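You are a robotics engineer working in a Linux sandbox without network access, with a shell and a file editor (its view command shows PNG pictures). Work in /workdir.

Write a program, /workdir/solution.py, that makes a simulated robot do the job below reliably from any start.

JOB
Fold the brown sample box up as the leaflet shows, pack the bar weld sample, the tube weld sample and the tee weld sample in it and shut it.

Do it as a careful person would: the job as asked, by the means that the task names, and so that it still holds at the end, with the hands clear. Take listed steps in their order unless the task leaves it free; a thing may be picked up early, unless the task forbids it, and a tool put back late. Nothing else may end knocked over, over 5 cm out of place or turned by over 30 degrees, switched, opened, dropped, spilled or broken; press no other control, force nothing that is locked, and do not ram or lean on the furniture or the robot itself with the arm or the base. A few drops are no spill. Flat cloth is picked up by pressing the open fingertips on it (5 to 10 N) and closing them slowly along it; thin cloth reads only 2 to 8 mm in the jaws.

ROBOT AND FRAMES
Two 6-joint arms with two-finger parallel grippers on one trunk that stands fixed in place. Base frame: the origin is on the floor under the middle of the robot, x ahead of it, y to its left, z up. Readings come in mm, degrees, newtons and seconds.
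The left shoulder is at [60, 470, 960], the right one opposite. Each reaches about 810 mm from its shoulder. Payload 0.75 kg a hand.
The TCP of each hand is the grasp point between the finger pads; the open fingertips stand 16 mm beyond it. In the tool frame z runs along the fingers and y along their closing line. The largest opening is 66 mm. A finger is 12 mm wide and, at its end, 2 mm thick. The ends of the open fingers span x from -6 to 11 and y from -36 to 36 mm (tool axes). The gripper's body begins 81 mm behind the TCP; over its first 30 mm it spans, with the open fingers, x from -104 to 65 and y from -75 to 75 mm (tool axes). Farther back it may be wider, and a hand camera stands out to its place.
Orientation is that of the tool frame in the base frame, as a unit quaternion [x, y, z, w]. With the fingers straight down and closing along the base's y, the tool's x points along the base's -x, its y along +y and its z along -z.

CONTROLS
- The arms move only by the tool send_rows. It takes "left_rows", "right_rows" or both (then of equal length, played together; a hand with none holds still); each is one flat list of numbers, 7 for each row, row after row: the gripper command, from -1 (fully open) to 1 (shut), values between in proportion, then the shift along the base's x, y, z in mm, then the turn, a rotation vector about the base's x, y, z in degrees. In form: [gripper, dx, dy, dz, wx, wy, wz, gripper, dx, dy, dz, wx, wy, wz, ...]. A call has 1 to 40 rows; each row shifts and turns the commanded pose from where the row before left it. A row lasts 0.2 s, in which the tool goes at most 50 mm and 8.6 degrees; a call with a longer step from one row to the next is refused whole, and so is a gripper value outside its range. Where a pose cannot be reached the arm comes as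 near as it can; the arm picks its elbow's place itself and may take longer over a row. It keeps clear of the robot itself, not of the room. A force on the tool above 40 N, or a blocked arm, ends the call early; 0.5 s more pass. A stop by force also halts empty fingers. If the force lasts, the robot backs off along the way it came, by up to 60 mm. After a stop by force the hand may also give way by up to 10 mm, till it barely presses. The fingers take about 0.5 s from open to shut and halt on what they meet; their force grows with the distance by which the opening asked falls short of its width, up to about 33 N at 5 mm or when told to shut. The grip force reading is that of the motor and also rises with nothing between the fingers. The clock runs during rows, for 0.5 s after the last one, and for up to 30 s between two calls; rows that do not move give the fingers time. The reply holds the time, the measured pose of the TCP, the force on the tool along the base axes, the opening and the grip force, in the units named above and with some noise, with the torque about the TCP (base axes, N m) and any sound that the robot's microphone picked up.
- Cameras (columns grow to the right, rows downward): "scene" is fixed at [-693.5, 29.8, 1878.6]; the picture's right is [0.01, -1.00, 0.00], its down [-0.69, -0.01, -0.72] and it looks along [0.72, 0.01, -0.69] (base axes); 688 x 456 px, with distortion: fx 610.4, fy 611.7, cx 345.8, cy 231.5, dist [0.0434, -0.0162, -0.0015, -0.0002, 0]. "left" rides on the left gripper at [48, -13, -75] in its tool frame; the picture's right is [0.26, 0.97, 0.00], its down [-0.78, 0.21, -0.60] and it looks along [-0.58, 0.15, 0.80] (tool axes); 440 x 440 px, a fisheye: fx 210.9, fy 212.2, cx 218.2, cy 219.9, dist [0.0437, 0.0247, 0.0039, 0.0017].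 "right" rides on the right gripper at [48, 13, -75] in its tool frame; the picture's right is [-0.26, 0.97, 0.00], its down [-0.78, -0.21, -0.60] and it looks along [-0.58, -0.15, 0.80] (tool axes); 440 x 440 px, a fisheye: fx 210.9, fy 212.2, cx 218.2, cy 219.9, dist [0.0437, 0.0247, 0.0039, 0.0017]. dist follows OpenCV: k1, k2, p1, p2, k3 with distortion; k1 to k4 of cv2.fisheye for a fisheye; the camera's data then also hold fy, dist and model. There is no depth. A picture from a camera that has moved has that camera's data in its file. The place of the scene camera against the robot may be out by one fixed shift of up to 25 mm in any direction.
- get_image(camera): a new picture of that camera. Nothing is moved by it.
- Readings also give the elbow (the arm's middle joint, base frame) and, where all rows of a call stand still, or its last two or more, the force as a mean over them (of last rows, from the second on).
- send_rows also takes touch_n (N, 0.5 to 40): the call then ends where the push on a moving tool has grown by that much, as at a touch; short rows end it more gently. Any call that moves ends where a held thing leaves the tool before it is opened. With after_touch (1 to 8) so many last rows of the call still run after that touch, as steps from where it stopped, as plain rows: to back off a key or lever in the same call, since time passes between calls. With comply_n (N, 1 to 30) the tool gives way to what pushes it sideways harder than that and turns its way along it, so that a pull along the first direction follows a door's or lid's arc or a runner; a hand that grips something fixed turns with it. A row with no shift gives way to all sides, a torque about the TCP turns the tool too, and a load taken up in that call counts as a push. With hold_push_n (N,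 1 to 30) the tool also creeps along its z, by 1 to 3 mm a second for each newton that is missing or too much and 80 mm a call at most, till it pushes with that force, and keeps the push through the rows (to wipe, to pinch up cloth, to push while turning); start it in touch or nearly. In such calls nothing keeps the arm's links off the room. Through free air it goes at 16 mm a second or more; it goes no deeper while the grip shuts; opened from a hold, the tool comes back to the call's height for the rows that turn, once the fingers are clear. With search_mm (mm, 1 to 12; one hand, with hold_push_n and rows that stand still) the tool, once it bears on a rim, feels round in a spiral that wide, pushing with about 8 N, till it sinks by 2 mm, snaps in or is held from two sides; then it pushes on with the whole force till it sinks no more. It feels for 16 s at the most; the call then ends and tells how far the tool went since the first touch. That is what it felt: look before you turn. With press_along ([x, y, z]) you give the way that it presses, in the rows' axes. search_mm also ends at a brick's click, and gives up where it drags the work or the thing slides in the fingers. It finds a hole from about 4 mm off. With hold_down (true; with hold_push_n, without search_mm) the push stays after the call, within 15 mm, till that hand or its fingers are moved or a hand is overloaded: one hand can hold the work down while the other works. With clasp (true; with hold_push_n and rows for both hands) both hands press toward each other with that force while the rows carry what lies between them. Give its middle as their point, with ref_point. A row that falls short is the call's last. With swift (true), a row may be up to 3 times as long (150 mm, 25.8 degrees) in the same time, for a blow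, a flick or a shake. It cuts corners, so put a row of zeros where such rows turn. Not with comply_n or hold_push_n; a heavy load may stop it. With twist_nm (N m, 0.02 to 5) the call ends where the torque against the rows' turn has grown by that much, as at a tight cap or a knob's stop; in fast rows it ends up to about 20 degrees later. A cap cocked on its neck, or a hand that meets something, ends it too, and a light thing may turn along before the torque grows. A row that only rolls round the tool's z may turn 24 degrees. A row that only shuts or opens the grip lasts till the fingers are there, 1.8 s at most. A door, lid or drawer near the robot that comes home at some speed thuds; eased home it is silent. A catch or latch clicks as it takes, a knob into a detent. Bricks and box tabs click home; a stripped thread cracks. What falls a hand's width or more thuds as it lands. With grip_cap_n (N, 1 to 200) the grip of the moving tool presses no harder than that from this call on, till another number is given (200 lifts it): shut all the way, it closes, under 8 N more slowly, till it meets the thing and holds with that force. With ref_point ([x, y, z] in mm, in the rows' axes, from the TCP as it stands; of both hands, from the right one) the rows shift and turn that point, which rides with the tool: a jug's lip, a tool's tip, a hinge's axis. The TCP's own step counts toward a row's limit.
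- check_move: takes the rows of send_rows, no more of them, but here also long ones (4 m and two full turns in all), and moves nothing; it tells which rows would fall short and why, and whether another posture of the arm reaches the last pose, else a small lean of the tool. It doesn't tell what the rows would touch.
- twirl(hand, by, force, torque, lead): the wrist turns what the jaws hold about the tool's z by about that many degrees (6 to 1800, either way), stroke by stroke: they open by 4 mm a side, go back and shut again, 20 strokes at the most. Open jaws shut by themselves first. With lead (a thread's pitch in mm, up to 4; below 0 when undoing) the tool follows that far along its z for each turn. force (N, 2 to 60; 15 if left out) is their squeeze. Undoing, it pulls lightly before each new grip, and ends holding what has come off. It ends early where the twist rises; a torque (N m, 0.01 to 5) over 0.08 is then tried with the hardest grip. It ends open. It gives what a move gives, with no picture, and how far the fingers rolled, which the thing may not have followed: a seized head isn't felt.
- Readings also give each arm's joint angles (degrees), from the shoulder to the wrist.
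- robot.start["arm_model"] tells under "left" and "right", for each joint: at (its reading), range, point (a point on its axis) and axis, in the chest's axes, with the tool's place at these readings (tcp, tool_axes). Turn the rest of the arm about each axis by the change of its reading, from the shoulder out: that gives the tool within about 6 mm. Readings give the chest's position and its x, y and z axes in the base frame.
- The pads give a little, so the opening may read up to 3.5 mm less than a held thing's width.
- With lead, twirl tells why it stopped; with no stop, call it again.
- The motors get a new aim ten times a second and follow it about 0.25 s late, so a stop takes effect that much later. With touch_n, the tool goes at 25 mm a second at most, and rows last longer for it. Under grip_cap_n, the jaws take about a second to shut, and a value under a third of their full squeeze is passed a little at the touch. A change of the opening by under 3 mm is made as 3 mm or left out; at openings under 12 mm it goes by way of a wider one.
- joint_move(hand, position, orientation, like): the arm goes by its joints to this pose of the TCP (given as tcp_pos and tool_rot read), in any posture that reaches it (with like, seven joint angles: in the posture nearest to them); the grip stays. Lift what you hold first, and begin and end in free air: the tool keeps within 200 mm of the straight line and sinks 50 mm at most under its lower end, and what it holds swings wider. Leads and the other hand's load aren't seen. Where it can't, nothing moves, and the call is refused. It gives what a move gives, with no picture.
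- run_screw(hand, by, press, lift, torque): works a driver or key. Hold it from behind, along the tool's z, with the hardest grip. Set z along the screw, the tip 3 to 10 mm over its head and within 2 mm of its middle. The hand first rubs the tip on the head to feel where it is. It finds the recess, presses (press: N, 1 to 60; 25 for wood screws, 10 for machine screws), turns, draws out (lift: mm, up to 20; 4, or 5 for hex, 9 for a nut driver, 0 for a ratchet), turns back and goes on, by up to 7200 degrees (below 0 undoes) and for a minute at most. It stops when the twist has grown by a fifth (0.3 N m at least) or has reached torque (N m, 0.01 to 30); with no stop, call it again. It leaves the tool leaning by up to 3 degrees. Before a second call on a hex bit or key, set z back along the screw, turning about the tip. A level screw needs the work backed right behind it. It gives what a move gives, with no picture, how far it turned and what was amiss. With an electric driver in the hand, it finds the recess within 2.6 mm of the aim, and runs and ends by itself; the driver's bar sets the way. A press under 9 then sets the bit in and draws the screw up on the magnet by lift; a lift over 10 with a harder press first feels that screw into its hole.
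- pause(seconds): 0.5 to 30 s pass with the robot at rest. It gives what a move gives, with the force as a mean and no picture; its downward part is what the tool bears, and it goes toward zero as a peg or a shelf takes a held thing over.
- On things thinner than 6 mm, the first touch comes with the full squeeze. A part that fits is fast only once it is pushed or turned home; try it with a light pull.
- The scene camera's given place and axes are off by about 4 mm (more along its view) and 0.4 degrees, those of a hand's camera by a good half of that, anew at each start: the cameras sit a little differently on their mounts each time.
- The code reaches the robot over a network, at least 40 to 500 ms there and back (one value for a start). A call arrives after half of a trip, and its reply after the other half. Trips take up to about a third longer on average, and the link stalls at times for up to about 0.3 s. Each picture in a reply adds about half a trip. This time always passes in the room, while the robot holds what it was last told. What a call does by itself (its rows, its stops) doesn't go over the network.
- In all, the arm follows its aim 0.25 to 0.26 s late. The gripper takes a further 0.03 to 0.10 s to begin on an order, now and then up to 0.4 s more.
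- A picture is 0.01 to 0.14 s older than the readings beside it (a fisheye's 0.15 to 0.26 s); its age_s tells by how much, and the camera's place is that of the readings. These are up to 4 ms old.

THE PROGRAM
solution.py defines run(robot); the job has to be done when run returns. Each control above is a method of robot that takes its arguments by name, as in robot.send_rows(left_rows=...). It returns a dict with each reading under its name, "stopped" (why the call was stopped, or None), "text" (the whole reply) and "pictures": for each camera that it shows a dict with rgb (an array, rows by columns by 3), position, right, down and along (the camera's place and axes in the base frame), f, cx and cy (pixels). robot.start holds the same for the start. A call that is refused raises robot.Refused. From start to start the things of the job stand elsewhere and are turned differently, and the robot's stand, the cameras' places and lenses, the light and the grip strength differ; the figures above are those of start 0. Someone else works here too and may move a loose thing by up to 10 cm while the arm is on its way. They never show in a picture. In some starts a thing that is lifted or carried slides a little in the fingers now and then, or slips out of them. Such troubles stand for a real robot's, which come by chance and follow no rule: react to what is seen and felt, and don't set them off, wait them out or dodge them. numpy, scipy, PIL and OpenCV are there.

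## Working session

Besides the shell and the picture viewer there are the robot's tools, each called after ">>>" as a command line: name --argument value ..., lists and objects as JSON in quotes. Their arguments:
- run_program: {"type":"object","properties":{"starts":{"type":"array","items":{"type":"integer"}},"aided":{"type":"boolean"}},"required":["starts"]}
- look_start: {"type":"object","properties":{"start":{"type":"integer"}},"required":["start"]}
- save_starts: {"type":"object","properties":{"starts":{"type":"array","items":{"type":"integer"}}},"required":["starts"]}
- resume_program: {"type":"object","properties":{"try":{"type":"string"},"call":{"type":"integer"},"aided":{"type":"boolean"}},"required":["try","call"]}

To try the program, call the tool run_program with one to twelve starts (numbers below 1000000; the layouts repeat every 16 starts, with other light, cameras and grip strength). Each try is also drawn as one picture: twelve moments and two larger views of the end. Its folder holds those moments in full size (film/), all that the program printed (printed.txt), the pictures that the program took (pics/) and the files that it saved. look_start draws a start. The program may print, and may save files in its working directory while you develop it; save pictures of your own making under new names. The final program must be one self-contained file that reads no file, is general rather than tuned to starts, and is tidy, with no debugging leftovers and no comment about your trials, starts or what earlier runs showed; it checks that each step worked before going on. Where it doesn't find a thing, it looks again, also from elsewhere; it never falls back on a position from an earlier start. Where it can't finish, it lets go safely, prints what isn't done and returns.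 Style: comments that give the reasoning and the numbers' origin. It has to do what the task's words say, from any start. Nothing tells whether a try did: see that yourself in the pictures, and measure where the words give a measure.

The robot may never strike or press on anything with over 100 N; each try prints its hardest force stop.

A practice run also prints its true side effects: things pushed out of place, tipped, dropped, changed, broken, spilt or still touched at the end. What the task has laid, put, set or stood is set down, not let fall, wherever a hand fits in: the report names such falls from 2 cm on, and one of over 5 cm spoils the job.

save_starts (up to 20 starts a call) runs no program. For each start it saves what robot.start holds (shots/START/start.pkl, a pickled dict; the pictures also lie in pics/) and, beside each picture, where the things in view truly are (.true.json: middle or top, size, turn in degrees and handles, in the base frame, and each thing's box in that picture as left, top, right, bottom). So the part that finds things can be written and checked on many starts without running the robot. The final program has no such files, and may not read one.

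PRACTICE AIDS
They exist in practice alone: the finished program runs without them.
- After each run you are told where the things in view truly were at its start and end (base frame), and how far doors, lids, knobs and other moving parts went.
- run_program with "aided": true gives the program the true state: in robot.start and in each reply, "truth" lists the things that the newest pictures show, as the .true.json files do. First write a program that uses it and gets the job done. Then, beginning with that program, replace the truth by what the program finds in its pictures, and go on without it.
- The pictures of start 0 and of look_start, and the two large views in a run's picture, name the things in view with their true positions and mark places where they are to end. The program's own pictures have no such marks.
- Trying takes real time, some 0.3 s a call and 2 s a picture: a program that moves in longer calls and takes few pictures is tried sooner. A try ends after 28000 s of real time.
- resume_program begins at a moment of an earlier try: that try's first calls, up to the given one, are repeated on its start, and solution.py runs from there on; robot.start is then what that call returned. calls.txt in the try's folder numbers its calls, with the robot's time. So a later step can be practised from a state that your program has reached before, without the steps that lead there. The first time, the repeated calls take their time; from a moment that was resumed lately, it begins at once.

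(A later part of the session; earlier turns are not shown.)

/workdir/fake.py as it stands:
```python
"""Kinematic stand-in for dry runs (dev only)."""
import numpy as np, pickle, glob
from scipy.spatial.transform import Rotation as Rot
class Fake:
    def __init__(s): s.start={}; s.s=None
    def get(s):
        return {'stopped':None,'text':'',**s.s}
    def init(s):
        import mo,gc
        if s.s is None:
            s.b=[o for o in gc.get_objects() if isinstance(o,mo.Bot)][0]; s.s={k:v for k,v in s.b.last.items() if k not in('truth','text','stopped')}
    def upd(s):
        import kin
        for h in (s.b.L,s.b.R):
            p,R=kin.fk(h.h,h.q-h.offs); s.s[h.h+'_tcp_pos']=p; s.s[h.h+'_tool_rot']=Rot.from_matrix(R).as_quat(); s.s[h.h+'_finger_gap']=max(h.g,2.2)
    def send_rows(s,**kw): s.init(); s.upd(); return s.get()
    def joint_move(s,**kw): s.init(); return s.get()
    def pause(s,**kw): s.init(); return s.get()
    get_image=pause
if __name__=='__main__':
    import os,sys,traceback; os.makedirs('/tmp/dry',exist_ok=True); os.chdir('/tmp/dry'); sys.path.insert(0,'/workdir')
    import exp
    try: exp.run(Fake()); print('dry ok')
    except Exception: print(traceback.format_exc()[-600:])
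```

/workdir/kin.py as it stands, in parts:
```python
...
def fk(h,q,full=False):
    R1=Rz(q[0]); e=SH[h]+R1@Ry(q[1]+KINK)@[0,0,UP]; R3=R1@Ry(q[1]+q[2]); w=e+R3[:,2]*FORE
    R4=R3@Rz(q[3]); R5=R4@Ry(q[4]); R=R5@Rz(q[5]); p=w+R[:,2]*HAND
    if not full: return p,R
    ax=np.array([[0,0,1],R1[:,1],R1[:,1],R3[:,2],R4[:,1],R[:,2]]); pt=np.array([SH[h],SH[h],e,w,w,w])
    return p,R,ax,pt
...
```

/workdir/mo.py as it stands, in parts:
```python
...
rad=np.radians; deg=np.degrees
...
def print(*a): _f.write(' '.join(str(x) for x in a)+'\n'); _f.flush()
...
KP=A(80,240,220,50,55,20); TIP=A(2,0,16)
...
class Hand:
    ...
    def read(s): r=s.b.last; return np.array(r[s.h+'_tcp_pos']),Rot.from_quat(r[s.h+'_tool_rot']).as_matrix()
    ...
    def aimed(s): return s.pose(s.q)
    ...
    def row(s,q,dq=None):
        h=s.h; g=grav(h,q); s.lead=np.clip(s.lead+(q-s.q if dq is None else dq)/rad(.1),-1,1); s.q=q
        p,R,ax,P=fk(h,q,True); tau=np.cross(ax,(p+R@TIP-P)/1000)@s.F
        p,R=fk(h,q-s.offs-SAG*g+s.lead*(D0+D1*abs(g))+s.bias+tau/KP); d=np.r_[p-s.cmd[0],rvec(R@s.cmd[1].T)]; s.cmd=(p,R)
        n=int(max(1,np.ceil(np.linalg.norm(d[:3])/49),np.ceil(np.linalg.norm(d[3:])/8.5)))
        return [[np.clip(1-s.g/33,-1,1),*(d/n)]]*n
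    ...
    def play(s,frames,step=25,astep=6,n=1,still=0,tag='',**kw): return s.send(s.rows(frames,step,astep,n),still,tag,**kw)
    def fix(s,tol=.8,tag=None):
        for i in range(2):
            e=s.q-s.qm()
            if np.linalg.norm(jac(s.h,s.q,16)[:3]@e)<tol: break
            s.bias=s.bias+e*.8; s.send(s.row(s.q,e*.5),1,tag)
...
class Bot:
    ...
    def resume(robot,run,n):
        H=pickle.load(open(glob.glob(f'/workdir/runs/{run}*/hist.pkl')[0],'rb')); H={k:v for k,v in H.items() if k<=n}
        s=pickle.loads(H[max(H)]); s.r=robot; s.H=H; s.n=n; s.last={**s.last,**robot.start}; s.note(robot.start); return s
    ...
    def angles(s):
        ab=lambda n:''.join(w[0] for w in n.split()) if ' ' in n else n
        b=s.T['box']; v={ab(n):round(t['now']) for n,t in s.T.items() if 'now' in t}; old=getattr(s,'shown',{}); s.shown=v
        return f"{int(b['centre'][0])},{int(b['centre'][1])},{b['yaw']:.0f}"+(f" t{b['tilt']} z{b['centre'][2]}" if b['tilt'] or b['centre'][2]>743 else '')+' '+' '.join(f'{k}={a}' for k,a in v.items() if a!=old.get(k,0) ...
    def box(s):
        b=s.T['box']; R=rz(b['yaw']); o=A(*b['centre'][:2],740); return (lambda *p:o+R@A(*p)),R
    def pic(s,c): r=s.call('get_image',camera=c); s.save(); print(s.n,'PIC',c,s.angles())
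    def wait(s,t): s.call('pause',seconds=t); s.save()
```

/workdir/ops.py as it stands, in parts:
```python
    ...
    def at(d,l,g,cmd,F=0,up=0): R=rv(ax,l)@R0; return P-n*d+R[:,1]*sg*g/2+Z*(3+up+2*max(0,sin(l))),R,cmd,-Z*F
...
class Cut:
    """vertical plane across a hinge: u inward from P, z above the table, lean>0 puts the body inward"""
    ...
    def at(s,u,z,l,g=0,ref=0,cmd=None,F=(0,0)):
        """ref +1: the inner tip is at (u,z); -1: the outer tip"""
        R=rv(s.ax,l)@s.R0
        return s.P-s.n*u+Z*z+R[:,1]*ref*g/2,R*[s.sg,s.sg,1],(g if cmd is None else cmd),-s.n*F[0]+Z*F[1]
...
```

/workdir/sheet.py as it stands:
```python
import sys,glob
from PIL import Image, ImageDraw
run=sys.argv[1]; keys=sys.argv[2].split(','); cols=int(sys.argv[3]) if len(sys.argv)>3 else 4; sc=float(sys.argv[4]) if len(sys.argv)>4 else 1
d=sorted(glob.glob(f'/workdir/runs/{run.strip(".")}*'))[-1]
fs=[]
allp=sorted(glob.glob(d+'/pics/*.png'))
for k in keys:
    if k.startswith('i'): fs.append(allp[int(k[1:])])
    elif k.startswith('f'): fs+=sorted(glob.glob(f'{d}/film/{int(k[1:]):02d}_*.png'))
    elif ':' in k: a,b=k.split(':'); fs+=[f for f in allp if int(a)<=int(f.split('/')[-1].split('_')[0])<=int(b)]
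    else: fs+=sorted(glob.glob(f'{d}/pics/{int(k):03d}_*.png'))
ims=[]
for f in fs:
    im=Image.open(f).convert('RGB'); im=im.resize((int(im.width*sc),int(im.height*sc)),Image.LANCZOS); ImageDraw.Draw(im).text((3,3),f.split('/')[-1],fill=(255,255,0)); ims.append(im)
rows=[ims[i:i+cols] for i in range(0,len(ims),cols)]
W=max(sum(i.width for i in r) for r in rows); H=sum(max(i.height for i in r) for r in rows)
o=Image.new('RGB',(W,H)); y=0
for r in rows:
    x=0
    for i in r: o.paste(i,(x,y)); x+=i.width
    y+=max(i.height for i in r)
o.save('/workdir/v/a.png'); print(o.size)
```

>>> resume_program --try "037_start1" --call 314 --aided true

```text
start 1: the program ran to its end; ended at 558 s after 9 calls; force stops 1, the hardest at 42 N; side effects: wj box front is still touched; wj box inner is still touched; picture: runs/038_start1/film.png
truly, at the start (base frame, mm): brown sample box middle [388.0, 59.0, 741.0], turned 1.0 degrees; bar weld sample middle [589.0, -182.0, 748.0], turned -49.0 degrees; brown sample box inside top [388.0, 60.0, 743.0], turned 1.0 degrees; tube weld sample middle [497.0, -300.0, 750.0], turned -108.0 degrees; tee weld sample middle [334.0, -276.0, 750.0], turned -48.0 degrees; brown sample box left side middle [272.0, 57.0, 741.0], turned to 0.0 degrees (shut 90.0, open 0.0); brown sample box left front ear middle [274.0, -51.0, 741.0], turned to -0.0 degrees (shut 90.0, open 0.0); brown sample box front wall middle [390.0, -47.0, 741.0], turned to -0.0 degrees (shut 90.0, open 0.0); brown sample box wall top middle [390.0, -75.0, 741.0], turned to -0.0 degrees (shut 90.0, open 0.0); brown sample box inner wall middle [390.0, -101.0, 741.0], turned to 0.0 degrees (shut 90.0, open 0.0); brown sample box left back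 ear middle [271.0, 162.0, 741.0], turned to 0.0 degrees (shut 90.0, open 0.0); brown sample box back wall middle [386.0, 164.0, 741.0], turned to -0.0 degrees (shut 90.0, open 0.0); brown sample box right side middle [504.0, 60.0, 741.0], turned to 0.0 degrees (shut 90.0, open 0.0); brown sample box right front ear middle [505.0, -47.0, 741.0], turned to -0.0 degrees (shut 90.0, open 0.0); brown sample box left lid wing middle [279.0, 266.0, 741.0], turned to 0.0 degrees (shut 90.0, open 0.0); brown sample box right back ear middle [502.0, 166.0, 741.0], turned to 0.0 degrees (shut 90.0, open 0.0)
truly, at the end (base frame, mm): brown sample box middle [374.0, 240.0, 742.0], turned 10.0 degrees; bar weld sample middle [589.0, -182.0, 748.0], turned -49.0 degrees; brown sample box inside top [373.0, 242.0, 743.0], turned 10.0 degrees; tee weld sample middle [334.0, -276.0, 750.0], turned -48.0 degrees; brown sample box wall top middle [388.0, 163.0, 792.0], turned to 50.9 degrees (shut 90.0, open 0.0); brown sample box front wall middle [388.0, 160.0, 766.0], turned to 90.3 degrees (shut 90.0, open 0.0); brown sample box inner wall middle [387.0, 169.0, 770.0], turned to 121.1 degrees (shut 90.0, open 0.0); brown sample box right side middle [464.0, 257.0, 766.0], turned to 88.2 degrees (shut 90.0, open 0.0); brown sample box left side middle [283.0, 224.0, 766.0], turned to 88.4 degrees (shut 90.0, open 0.0); brown sample box right back ear middle [423.0, 332.0, 766.0], turned to 83.6 degrees (shut 90.0, open 0.0); brown sample box left back ear middle [295.0, 308.0, 766.0], turned to 84.7 degrees (shut 90.0, open 0.0); brown sample box back wall middle [355.0, 344.0, 742.0], turned to -0.0 degrees (shut 90.0, open 0.0); leaflet middle [735.0, 221.0, 873.0], turned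 -70.0 degrees; brown sample box right lid wing middle [440.0, 465.0, 742.0], turned to 0.5 degrees (shut 90.0, open 0.0); brown sample box lid middle [336.0, 443.0, 741.0], turned to 0.0 degrees (shut 90.0, open 0.0); brown sample box left lid wing middle [232.0, 427.0, 742.0], turned to 0.4 degrees (shut 90.0, open 0.0)
truly, parts that move: brown sample box left side turns from 90 (shut) to 0 (open) degrees: 0 at the start, 0 to 88.5 on the way, 88.4 at the end; brown sample box left front ear turns from 90 (shut) to 0 (open) degrees: -0 at the start, -0 to 90 on the way, 89.8 at the end; brown sample box front wall turns from 90 (shut) to 0 (open) degrees: -0 at the start, -0 to 90.6 on the way, 90.3 at the end; brown sample box wall top turns from 90 (shut) to 0 (open) degrees: -0 at the start, -0 to 66.7 on the way, 50.9 at the end; brown sample box inner wall turns from 90 (shut) to 0 (open) degrees: 0 at the start, 0 to 125.2 on the way, 121.1 at the end; brown sample box left back ear turns from 90 (shut) to 0 (open) degrees: 0 at the start, 0 to 84.7 on the way, 84.7 at the end; brown sample box back wall turns from 90 (shut) to 0 (open) degrees: -0 at the start, -1.5 to 0.1 on the way, -0 at the end; brown sample box right side turns from 90 (shut) to 0 (open) degrees: 0 at the start, 0 to 88.3 on the way, 88.2 at the end
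```

```bash
cd /workdir; ./o; python3 sheet.py 038 i-3,i-2,i-1 3 1
```

```text
315 r F38 err [-1.1 -3.1 -4.0 ] 1d F [8 10 20] gap 32.5 | 376,244,10 t1 z742.0 wt=61 bw=-1 rlw=0
60.6 118.9 90.5
316 r F44 err [-1.2 -3.6 -4.4] 1d F [14 16 24] gap 33.3 | 375,243,10 t1 z743.0 iw=118
61.2 118.3 90.5
317 r F50 err [-1.3 -4.7 -5.2] 2d F [13 16 28] gap 34.4 | 374,243,10 t1 z743.0 wt=64 iw=116
63.7 116.0 90.3
STOP stopped in row 5 (right hand): the force on the tool passed its limit 
318 r F56 err [0.0 0.0 0.] 0d F [-4 -3 1] gap 45.1 | 374,243,10 wt=67 iw=113 bw=0
319 PIC left 374,243,10 wt=66 iw=114
375,243,10 wt=65 iw=115
321 l 16 err [-1.8 -2.5 5.9] 1d F [0 0 0] gap 14.3 | 374,240,10 wt=51 iw=121
322 PIC left 374,240,10 
323 PIC scene 374,240,10 
(1568, 456)
```

```bash
cd /workdir
python3 - <<'E'
s=open('mo.py').read()
s=s.replace("""p,R,ax,P=fk(h,q,True); tau=np.cross(ax,(p+R@TIP-P)/1000)@s.F
""","""p,R,ax,P=fk(h,q,True); tau=np.cross(ax,(p+R@TIP-P)/1000)@s.F
        if getattr(s,'firm',False): s.lead=np.clip(tau/KP/rad(.1),-1,1)
""")
open('mo.py','w').write(s)
E
cat > exp.py <<'E'
from ops import *
def run(robot):
    b=Bot.resume(robot,'037',308); h=b.L; r=b.R; B,R=b.box(); l=-69
    c=Cut(r,B(-50,-81.5,0),-R@Y,[(-30,50,l),(10,60,l)]); at=lambda u,z,g,F=(0,0),cmd=None:c.at(u,z,l,g,-1,cmd,F)
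    r.play([at(-6,32,36),at(-25,36,36)],tag=None); r.play([at(-25,66,0)],n=3,tag=None,grip_cap_n=200); r.play([at(11,62,0)],tag=None); r.fix(tag='fix')
    r.play([at(11,56,0)],n=2,tag='on'); r.firm=True
    p,Rt=h.aimed(); h.play([(p,Rt,0,-Z*10)],n=3,still=3,tag='cap8',grip_cap_n=8)
    for F in (8,14,20,25,29):
        if not r.play([at(11,55,0,(F*.3,-F))],n=3,still=6,tag=f'F{F}'): break
        print(b.T['wall top']['now'],b.T['inner wall']['now'],b.T['front wall']['now'])
    b.pic('left'); b.wait(3); print(b.angles())
    h.play([(None,None,16,h.F)],n=3,still=4,tag='16');  b.pic('left'); b.pic('scene')
E
python3 fake.py
```

```text
dry ok
```

>>> resume_program --try "037_start1" --call 308 --aided true

```text
start 1: the program ran to its end; ended at 559 s after 17 calls; force stops 0; side effects: wj box roll is still touched; wj box inner is still touched; picture: runs/039_start1/film.png
truly, at the start (base frame, mm): brown sample box middle [388.0, 59.0, 741.0], turned 1.0 degrees; bar weld sample middle [589.0, -182.0, 748.0], turned -49.0 degrees; brown sample box inside top [388.0, 60.0, 743.0], turned 1.0 degrees; tube weld sample middle [497.0, -300.0, 750.0], turned -108.0 degrees; tee weld sample middle [334.0, -276.0, 750.0], turned -48.0 degrees; brown sample box left side middle [272.0, 57.0, 741.0], turned to 0.0 degrees (shut 90.0, open 0.0); brown sample box left front ear middle [274.0, -51.0, 741.0], turned to -0.0 degrees (shut 90.0, open 0.0); brown sample box front wall middle [390.0, -47.0, 741.0], turned to -0.0 degrees (shut 90.0, open 0.0); brown sample box wall top middle [390.0, -75.0, 741.0], turned to -0.0 degrees (shut 90.0, open 0.0); brown sample box inner wall middle [390.0, -101.0, 741.0], turned to 0.0 degrees (shut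 90.0, open 0.0); brown sample box left back ear middle [271.0, 162.0, 741.0], turned to 0.0 degrees (shut 90.0, open 0.0); brown sample box back wall middle [386.0, 164.0, 741.0], turned to -0.0 degrees (shut 90.0, open 0.0); brown sample box right side middle [504.0, 60.0, 741.0], turned to 0.0 degrees (shut 90.0, open 0.0); brown sample box right front ear middle [505.0, -47.0, 741.0], turned to -0.0 degrees (shut 90.0, open 0.0); brown sample box left lid wing middle [279.0, 266.0, 741.0], turned to 0.0 degrees (shut 90.0, open 0.0); brown sample box right back ear middle [502.0, 166.0, 741.0], turned to 0.0 degrees (shut 90.0, open 0.0)
truly, at the end (base frame, mm): brown sample box middle [378.0, 249.0, 742.0], turned 9.0 degrees; bar weld sample middle [589.0, -182.0, 748.0], turned -49.0 degrees; brown sample box inside top [378.0, 251.0, 743.0], turned 9.0 degrees; tee weld sample middle [334.0, -276.0, 750.0], turned -48.0 degrees; brown sample box wall top middle [390.0, 172.0, 791.0], turned to 58.3 degrees (shut 90.0, open 0.0); brown sample box front wall middle [390.0, 168.0, 766.0], turned to 90.5 degrees (shut 90.0, open 0.0); brown sample box inner wall middle [389.0, 178.0, 770.0], turned to 113.3 degrees (shut 90.0, open 0.0); brown sample box right side middle [469.0, 263.0, 766.0], turned to 88.0 degrees (shut 90.0, open 0.0); brown sample box left side middle [287.0, 235.0, 766.0], turned to 88.0 degrees (shut 90.0, open 0.0); brown sample box right back ear middle [430.0, 339.0, 767.0], turned to 83.6 degrees (shut 90.0, open 0.0); brown sample box left back ear middle [301.0, 319.0, 767.0], turned to 84.7 degrees (shut 90.0, open 0.0); brown sample box back wall middle [362.0, 353.0, 742.0], turned to -0.1 degrees (shut 90.0, open 0.0); leaflet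 middle [735.0, 221.0, 873.0], turned -70.0 degrees; brown sample box lid middle [346.0, 453.0, 742.0], turned to 0.0 degrees (shut 90.0, open 0.0); brown sample box right lid wing middle [450.0, 472.0, 742.0], turned to 0.5 degrees (shut 90.0, open 0.0); brown sample box left lid wing middle [242.0, 440.0, 742.0], turned to 0.4 degrees (shut 90.0, open 0.0)
truly, parts that move: brown sample box left side turns from 90 (shut) to 0 (open) degrees: 0 at the start, 0 to 88 on the way, 88 at the end; brown sample box left front ear turns from 90 (shut) to 0 (open) degrees: -0 at the start, -0 to 90 on the way, 90 at the end; brown sample box front wall turns from 90 (shut) to 0 (open) degrees: -0 at the start, -0 to 90.6 on the way, 90.5 at the end; brown sample box wall top turns from 90 (shut) to 0 (open) degrees: -0 at the start, -0 to 60.4 on the way, 58.3 at the end; brown sample box inner wall turns from 90 (shut) to 0 (open) degrees: 0 at the start, 0 to 125.2 on the way, 113.3 at the end; brown sample box left back ear turns from 90 (shut) to 0 (open) degrees: 0 at the start, 0 to 84.7 on the way, 84.7 at the end; brown sample box back wall turns from 90 (shut) to 0 (open) degrees: -0 at the start, -1.5 to 0.3 on the way, -0.1 at the end; brown sample box right side turns from 90 (shut) to 0 (open) degrees: 0 at the start, 0 to 88 on the way, 88 at the end
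```

```bash
cd /workdir; ./o; python3 sheet.py 039 i-3,i-2,i-1 3 1
```

```text
312 r fix err [-0.4 1.7 10.7] 1d F [1 2 3] gap 0.0 | 380,247,9 ls=88 wt=58 iw=121 rs=88
313 r fix err [2.2 -0.6 1.5] 0d F [-11 -10 5] gap 0.0 | 380,247,9 
314 r on err [3.0 -0.4 3.3] 1d F [-7 -7 6] gap 0.0 | 380,247,9 
315 l cap8 err [1.8 1.2 5.7] 1d F [3 -3 0] gap 9.5 | 379,249,9 fw=90 wt=59 iw=120
316 r F8 err [1.2 -2.8 -1.6] 0d F [4 3 8] gap 0.0 | 379,249,9 rlw=0
59.3 120.0 90.5
317 r F14 err [1.3 -2.9 -1.9] 1d F [4 0 14] gap 0.0 | 379,249,9 wt=60
59.7 119.7 90.5
318 r F20 err [1.2 -3.0 -2.0 ] 1d F [7 6 18] gap 0.0 | 379,249,9 
59.9 119.5 90.5
319 r F25 err [0.6 -3.8 -2.4] 1d F [10 7 21] gap 0.0 | 379,249,9 iw=119
60.1 119.3 90.5
320 r F29 err [0.5 -3.8 -2.5] 1d F [8 4 25] gap 0.0 | 378,249,9 
60.3 119.2 90.5
321 PIC left 378,249,9 
378,249,9 
323 l 16 err [1.1 3.0 4.7] 0d F [3 -3 1] gap 17.1 | 378,249,9 wt=58 iw=113
324 PIC left 378,249,9 
325 PIC scene 378,249,9 
(1568, 456)
```

```bash
cd /workdir; ls; wc -l *.py
```

```text
__pycache__
an1.py
an2.py
an3.py
an4.py
dev.py
exp.py
fake.py
kin.py
lib.py
maps.py
mo.py
o
ops.py
pics
runs
sheet.py
shots
solution.py
start0
v
   10 an1.py
   30 an2.py
   43 an3.py
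   31 an4.py
   21 dev.py
   12 exp.py
   24 fake.py
   31 kin.py
   93 lib.py
   19 maps.py
  111 mo.py
  210 ops.py
   22 sheet.py
    6 solution.py
  663 total
```

```bash
cd /workdir; cat mo.py; cat kin.py
```

```text
import numpy as np, pickle, glob
from scipy.spatial.transform import Rotation as Rot
from kin import *
np.set_printoptions(suppress=True,precision=1,linewidth=200)
A=lambda *a: np.array(a,float)
rad=np.radians; deg=np.degrees
cos=lambda a:np.cos(rad(a)); sin=lambda a:np.sin(rad(a))
def unit(v): v=np.asarray(v,float); return v/np.linalg.norm(v)
def frame(z,y):
    z=unit(z); y=np.asarray(y,float); y=unit(y-z*(y@z)); return np.column_stack([np.cross(y,z),y,z])
def rv(ax,a): return Rot.from_rotvec(unit(ax)*a,degrees=True).as_matrix()
def rz(a): return rv([0,0,1],a)
def rvec(R): return Rot.from_matrix(R).as_rotvec(degrees=True)
X,Y,Z=np.eye(3); DOWN=np.diag([-1.,1,-1]); O=np.zeros(3)
_f=open('out.txt','w')
def print(*a): _f.write(' '.join(str(x) for x in a)+'\n'); _f.flush()
D0=rad([.28,0,.15,.22,.05,.3]); D1=rad([0,.09,.06,0,.1,0]); SAG=rad([0,.11,.17,0,.06,0])
KP=A(80,240,220,50,55,20); TIP=A(2,0,16)
OFFS={'left':rad([.65,-.34,.38,-1.53,-.71,-.46]),'right':rad([.97,.02,.1,-2.31,-1.49,-1.93])}
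def okq(q): return q is not None and q[1]<rad(69) and abs(q[5])<rad(174) and abs(q[3])<rad(174) and q[4]<rad(124)
class Hand:
    """frames are (tip centre, rotation, gap, force)"""
    def __init__(s,b,h):
        s.b=b; s.h=h; s.offs=OFFS[h]; s.lead=np.zeros(6); s.bias=np.zeros(6); s.g=66; s.F=O
        s.sync(np.array(b.last[h+'_tcp_pos'])+[0,0,10],DOWN)
    def sync(s,p,R):
        s.b.call('joint_move',hand=s.h,position=p.tolist(),orientation=Rot.from_matrix(R).as_quat().tolist()); s.cmd=(p,R); s.q=s.qm(); s.lead=np.zeros(6)
    def read(s): r=s.b.last; return np.array(r[s.h+'_tcp_pos']),Rot.from_quat(r[s.h+'_tool_rot']).as_matrix()
    def qm(s): q=ik(s.h,*s.read()); return (qread(s.h,s.b.last) if q is None else q)+s.offs
    def pose(s,q=None): p,R=fk(s.h,s.qm() if q is None else q); return p+R@TIP,R
    def aimed(s): return s.pose(s.q)
    @property
    def gap(s): return s.b.last[s.h+'_finger_gap']
    def ik(s,p,R): return ik(s.h,p-R@TIP,R)
    def row(s,q,dq=None):
        h=s.h; g=grav(h,q); s.lead=np.clip(s.lead+(q-s.q if dq is None else dq)/rad(.1),-1,1); s.q=q
        p,R,ax,P=fk(h,q,True); tau=np.cross(ax,(p+R@TIP-P)/1000)@s.F
        if getattr(s,'firm',False): s.lead=np.clip(tau/KP/rad(.1),-1,1)
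        p,R=fk(h,q-s.offs-SAG*g+s.lead*(D0+D1*abs(g))+s.bias+tau/KP); d=np.r_[p-s.cmd[0],rvec(R@s.cmd[1].T)]; s.cmd=(p,R)
        n=int(max(1,np.ceil(np.linalg.norm(d[:3])/49),np.ceil(np.linalg.norm(d[3:])/8.5)))
        return [[np.clip(1-s.g/33,-1,1),*(d/n)]]*n
    def rows(s,frames,step=25,astep=6,n=1):
        out=[]
        for w in frames:
            p0,R0=s.aimed(); g0,F0=s.g,s.F; p,R,g,F=[*w,None,None,None][:4]
            R=R0 if R is None else R; g=g0 if g is None else g; F=O if F is None else F; p=p0 if p is None else p
            v=rvec(R@R0.T); m=int(max(n,np.ceil(np.linalg.norm(p-p0)/step),np.ceil(np.linalg.norm(v)/astep)))
            for t in np.arange(1,m+1)/m:
                q=s.ik(p0+(p-p0)*t,Rot.from_rotvec(v*t,degrees=True).as_matrix()@R0)
                if not okq(q): raise RuntimeError(f'unreachable {s.h} {p0+(p-p0)*t} {None if q is None else deg(q)}')
                s.F=F0+(F-F0)*t; s.g=0 if g==0 else (max(g0,s.gap if g0==0 else 0)*(1-t)+g*t); out+=s.row(q)
        return out
    def send(s,rows,still=0,tag='',**kw):
        rows=rows+[[np.clip(1-s.g/33,-1,1),0,0,0,0,0,0]]*still
        for i in range(0,len(rows),40):
            r=s.b.call('send_rows',**{s.h+'_rows':[float(x) for q in rows[i:i+40] for x in q]},**kw)
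            if 'out of reach' in r['text']: s.lost=True; print('SHORT',[l[:150] for l in r['text'].split('\n') if 'out of reach' in l])
            if r['stopped']: print('STOP',r['stopped'][:70]); s.cmd=s.read(); s.q=s.qm(); s.F=O; s.lost=True; break
        (p,R),(t,Rt)=s.aimed(),s.pose(); Rb=s.b.box()[1]
        if tag is not None: print(s.b.n,s.h[0],tag,'err',(t-p)@Rb,f'{np.linalg.norm(rvec(Rt@R.T)):.0f}d F',np.round(np.array(r[s.h+'_wrist_force'])@Rb).astype(int),'gap',s.gap,*[l for l in r['text'].split('\n') if 'click' in l or 'heard' in l or 'sound' in l],'|',s.b.angles())
        s.b.save(); return not r['stopped']
    def play(s,frames,step=25,astep=6,n=1,still=0,tag='',**kw): return s.send(s.rows(frames,step,astep,n),still,tag,**kw)
    def fix(s,tol=.8,tag=None):
        for i in range(2):
            e=s.q-s.qm()
            if np.linalg.norm(jac(s.h,s.q,16)[:3]@e)<tol: break
            s.bias=s.bias+e*.8; s.send(s.row(s.q,e*.5),1,tag)
    def fly(s,p,R,g=None,height=870,tag=None):
        """up, across by the joints, and down"""
        s.bias=np.zeros(6); p0,R0=s.aimed(); out=s.rows([(A(*p0[:2],max(p0[2],height)),R0)],40); s.F=O
        if getattr(s,'lost',False): s.send(out,0,None); out=[]; s.sync(*s.read()); s.lost=False
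        if g is not None: s.g=g
        q0=s.q; q1=s.ik(A(*p[:2],max(p[2],height)),R)
        if not okq(q1): raise RuntimeError(f'unreachable fly {s.h} {p} {None if q1 is None else deg(q1)}')
        L=[fk(s.h,q0+(q1-q0)*t) for t in np.linspace(0,1,11)]
        n=int(np.ceil(10*max(max(np.linalg.norm(u[0]-v[0])/45,np.linalg.norm(rvec(u[1]@v[1].T))/7.8) for u,v in zip(L,L[1:]))))
        for t in np.arange(1,n+1)/n: out+=s.row(q0+(q1-q0)*t)
        return s.send(out+s.rows([(p,R)],35),0,tag,grip_cap_n=200)
    def turn(s,frames):
        """the half turn of the hand about its axis (+1 or -1) that keeps all frames in reach with least spin"""
        best=None
        for sg in (1,-1):
            Q=[s.ik(p,R*[sg,sg,1]) for p,R in frames]
            if all(okq(q) for q in Q) and all(abs(a[5]-b[5])<2.5 for a,b in zip(Q,Q[1:])):
                c=max(abs(q[5]) for q in Q)
                if best is None or c<best[0]: best=(c,sg)
        if best is None: raise RuntimeError(f'no reach {s.h} {[(p,None if s.ik(p,R) is None else deg(s.ik(p,R))) for p,R in frames]}')
        return best[1]
class Bot:
    def __init__(s,robot):
        s.r=robot; s.last=robot.start; s.T={}; s.n=0; s.H={}; s.note(robot.start); s.L=Hand(s,'left'); s.R=Hand(s,'right'); s.save()
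    def __getstate__(s): return {k:(v if k!='last' else {a:b for a,b in v.items() if a!='pictures'}) for k,v in s.__dict__.items() if k not in ('r','H')}
    @staticmethod
    def resume(robot,run,n):
        H=pickle.load(open(glob.glob(f'/workdir/runs/{run}*/hist.pkl')[0],'rb')); H={k:v for k,v in H.items() if k<=n}
        s=pickle.loads(H[max(H)]); s.r=robot; s.H=H; s.n=n; s.last={**s.last,**robot.start}; s.note(robot.start); return s
    def save(s): s.H[s.n]=pickle.dumps(s); pickle.dump(s.H,open('hist.pkl','wb'))
    def call(s,f,**kw):
        r=getattr(s.r,f)(**kw); s.n+=1; s.note(r)
        if f!='get_image': s.last=r
        return r
    def note(s,r):
        for t in r.get('truth') or []: s.T[t['name'].replace('brown sample box ','').replace('brown sample ','')]=t
    def angles(s):
        ab=lambda n:''.join(w[0] for w in n.split()) if ' ' in n else n
        b=s.T['box']; v={ab(n):round(t['now']) for n,t in s.T.items() if 'now' in t}; old=getattr(s,'shown',{}); s.shown=v
        return f"{int(b['centre'][0])},{int(b['centre'][1])},{b['yaw']:.0f}"+(f" t{b['tilt']} z{b['centre'][2]}" if b['tilt'] or b['centre'][2]>743 else '')+' '+' '.join(f'{k}={a}' for k,a in v.items() if a!=old.get(k,0))
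    def box(s):
        b=s.T['box']; R=rz(b['yaw']); o=A(*b['centre'][:2],740); return (lambda *p:o+R@A(*p)),R
    def pic(s,c): r=s.call('get_image',camera=c); s.save(); print(s.n,'PIC',c,s.angles())
    def wait(s,t): s.call('pause',seconds=t); s.save()
import numpy as np
from scipy.spatial.transform import Rotation as Rot
UP,FORE,HAND,KINK=305.85,300.0,200.0,np.radians(11.23)
SH={'left':np.array([60,470,960.]),'right':np.array([60,-470,960.])}
SG={'left':-1,'right':1}
def Rx(a): c,s=np.cos(a),np.sin(a); return np.array([[1,0,0],[0,c,-s],[0,s,c]])
def Ry(a): c,s=np.cos(a),np.sin(a); return np.array([[c,0,s],[0,1,0],[-s,0,c]])
def Rz(a): c,s=np.cos(a),np.sin(a); return np.array([[c,-s,0],[s,c,0],[0,0,1]])
# q (rad), right-arm sign convention for both: heading, shoulder, elbow, roll, pitch, spin
def fk(h,q,full=False):
    R1=Rz(q[0]); e=SH[h]+R1@Ry(q[1]+KINK)@[0,0,UP]; R3=R1@Ry(q[1]+q[2]); w=e+R3[:,2]*FORE
    R4=R3@Rz(q[3]); R5=R4@Ry(q[4]); R=R5@Rz(q[5]); p=w+R[:,2]*HAND
    if not full: return p,R
    ax=np.array([[0,0,1],R1[:,1],R1[:,1],R3[:,2],R4[:,1],R[:,2]]); pt=np.array([SH[h],SH[h],e,w,w,w])
    return p,R,ax,pt
def jac(h,q,tip=0):
    p,R,ax,pt=fk(h,q,True); return np.vstack([np.cross(ax,p+tip*R[:,2]-pt).T,ax.T])
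def ik(h,p,R,flip=False):
    d=p-R[:,2]*HAND-SH[h]; r=np.hypot(d[0],d[1]); D=np.linalg.norm(d)
    c=(UP**2+D*D-FORE**2)/(2*UP*D)
    if abs(c)>1: return None
    a=np.arctan2(r,d[2])-np.arccos(c); f=np.arctan2(r-UP*np.sin(a),d[2]-UP*np.cos(a)); hd=np.arctan2(d[1],d[0])
    M=(Rz(hd)@Ry(f)).T@R; s=-1 if flip else 1
    return np.array([hd,a-KINK,f-a+KINK,np.arctan2(s*M[1,2],s*M[0,2]),s*np.arccos(np.clip(M[2,2],-1,1)),np.arctan2(s*M[2,1],-s*M[2,0])])
def qread(h,r):
    q=np.radians(np.delete(r[h+'_joint angles'],2)); q[[0,3,5]]*=SG[h]; return q
def grav(h,q):
    p,R,ax,pt=fk(h,q,True); e,w=pt[2],pt[3]; t=np.zeros(6)
    for j0,c,m in ((1,(pt[0]+e)/2+(e-pt[0])*0.18,0.8),(2,(e+w)/2,0.85),(5,w+R[:,2]*100-R[:,0]*10,0.8)):
        for j in range(j0+1): t[j]+=ax[j]@np.cross((c-pt[j])/1000,[0,0,-9.81*m])
    return t
```

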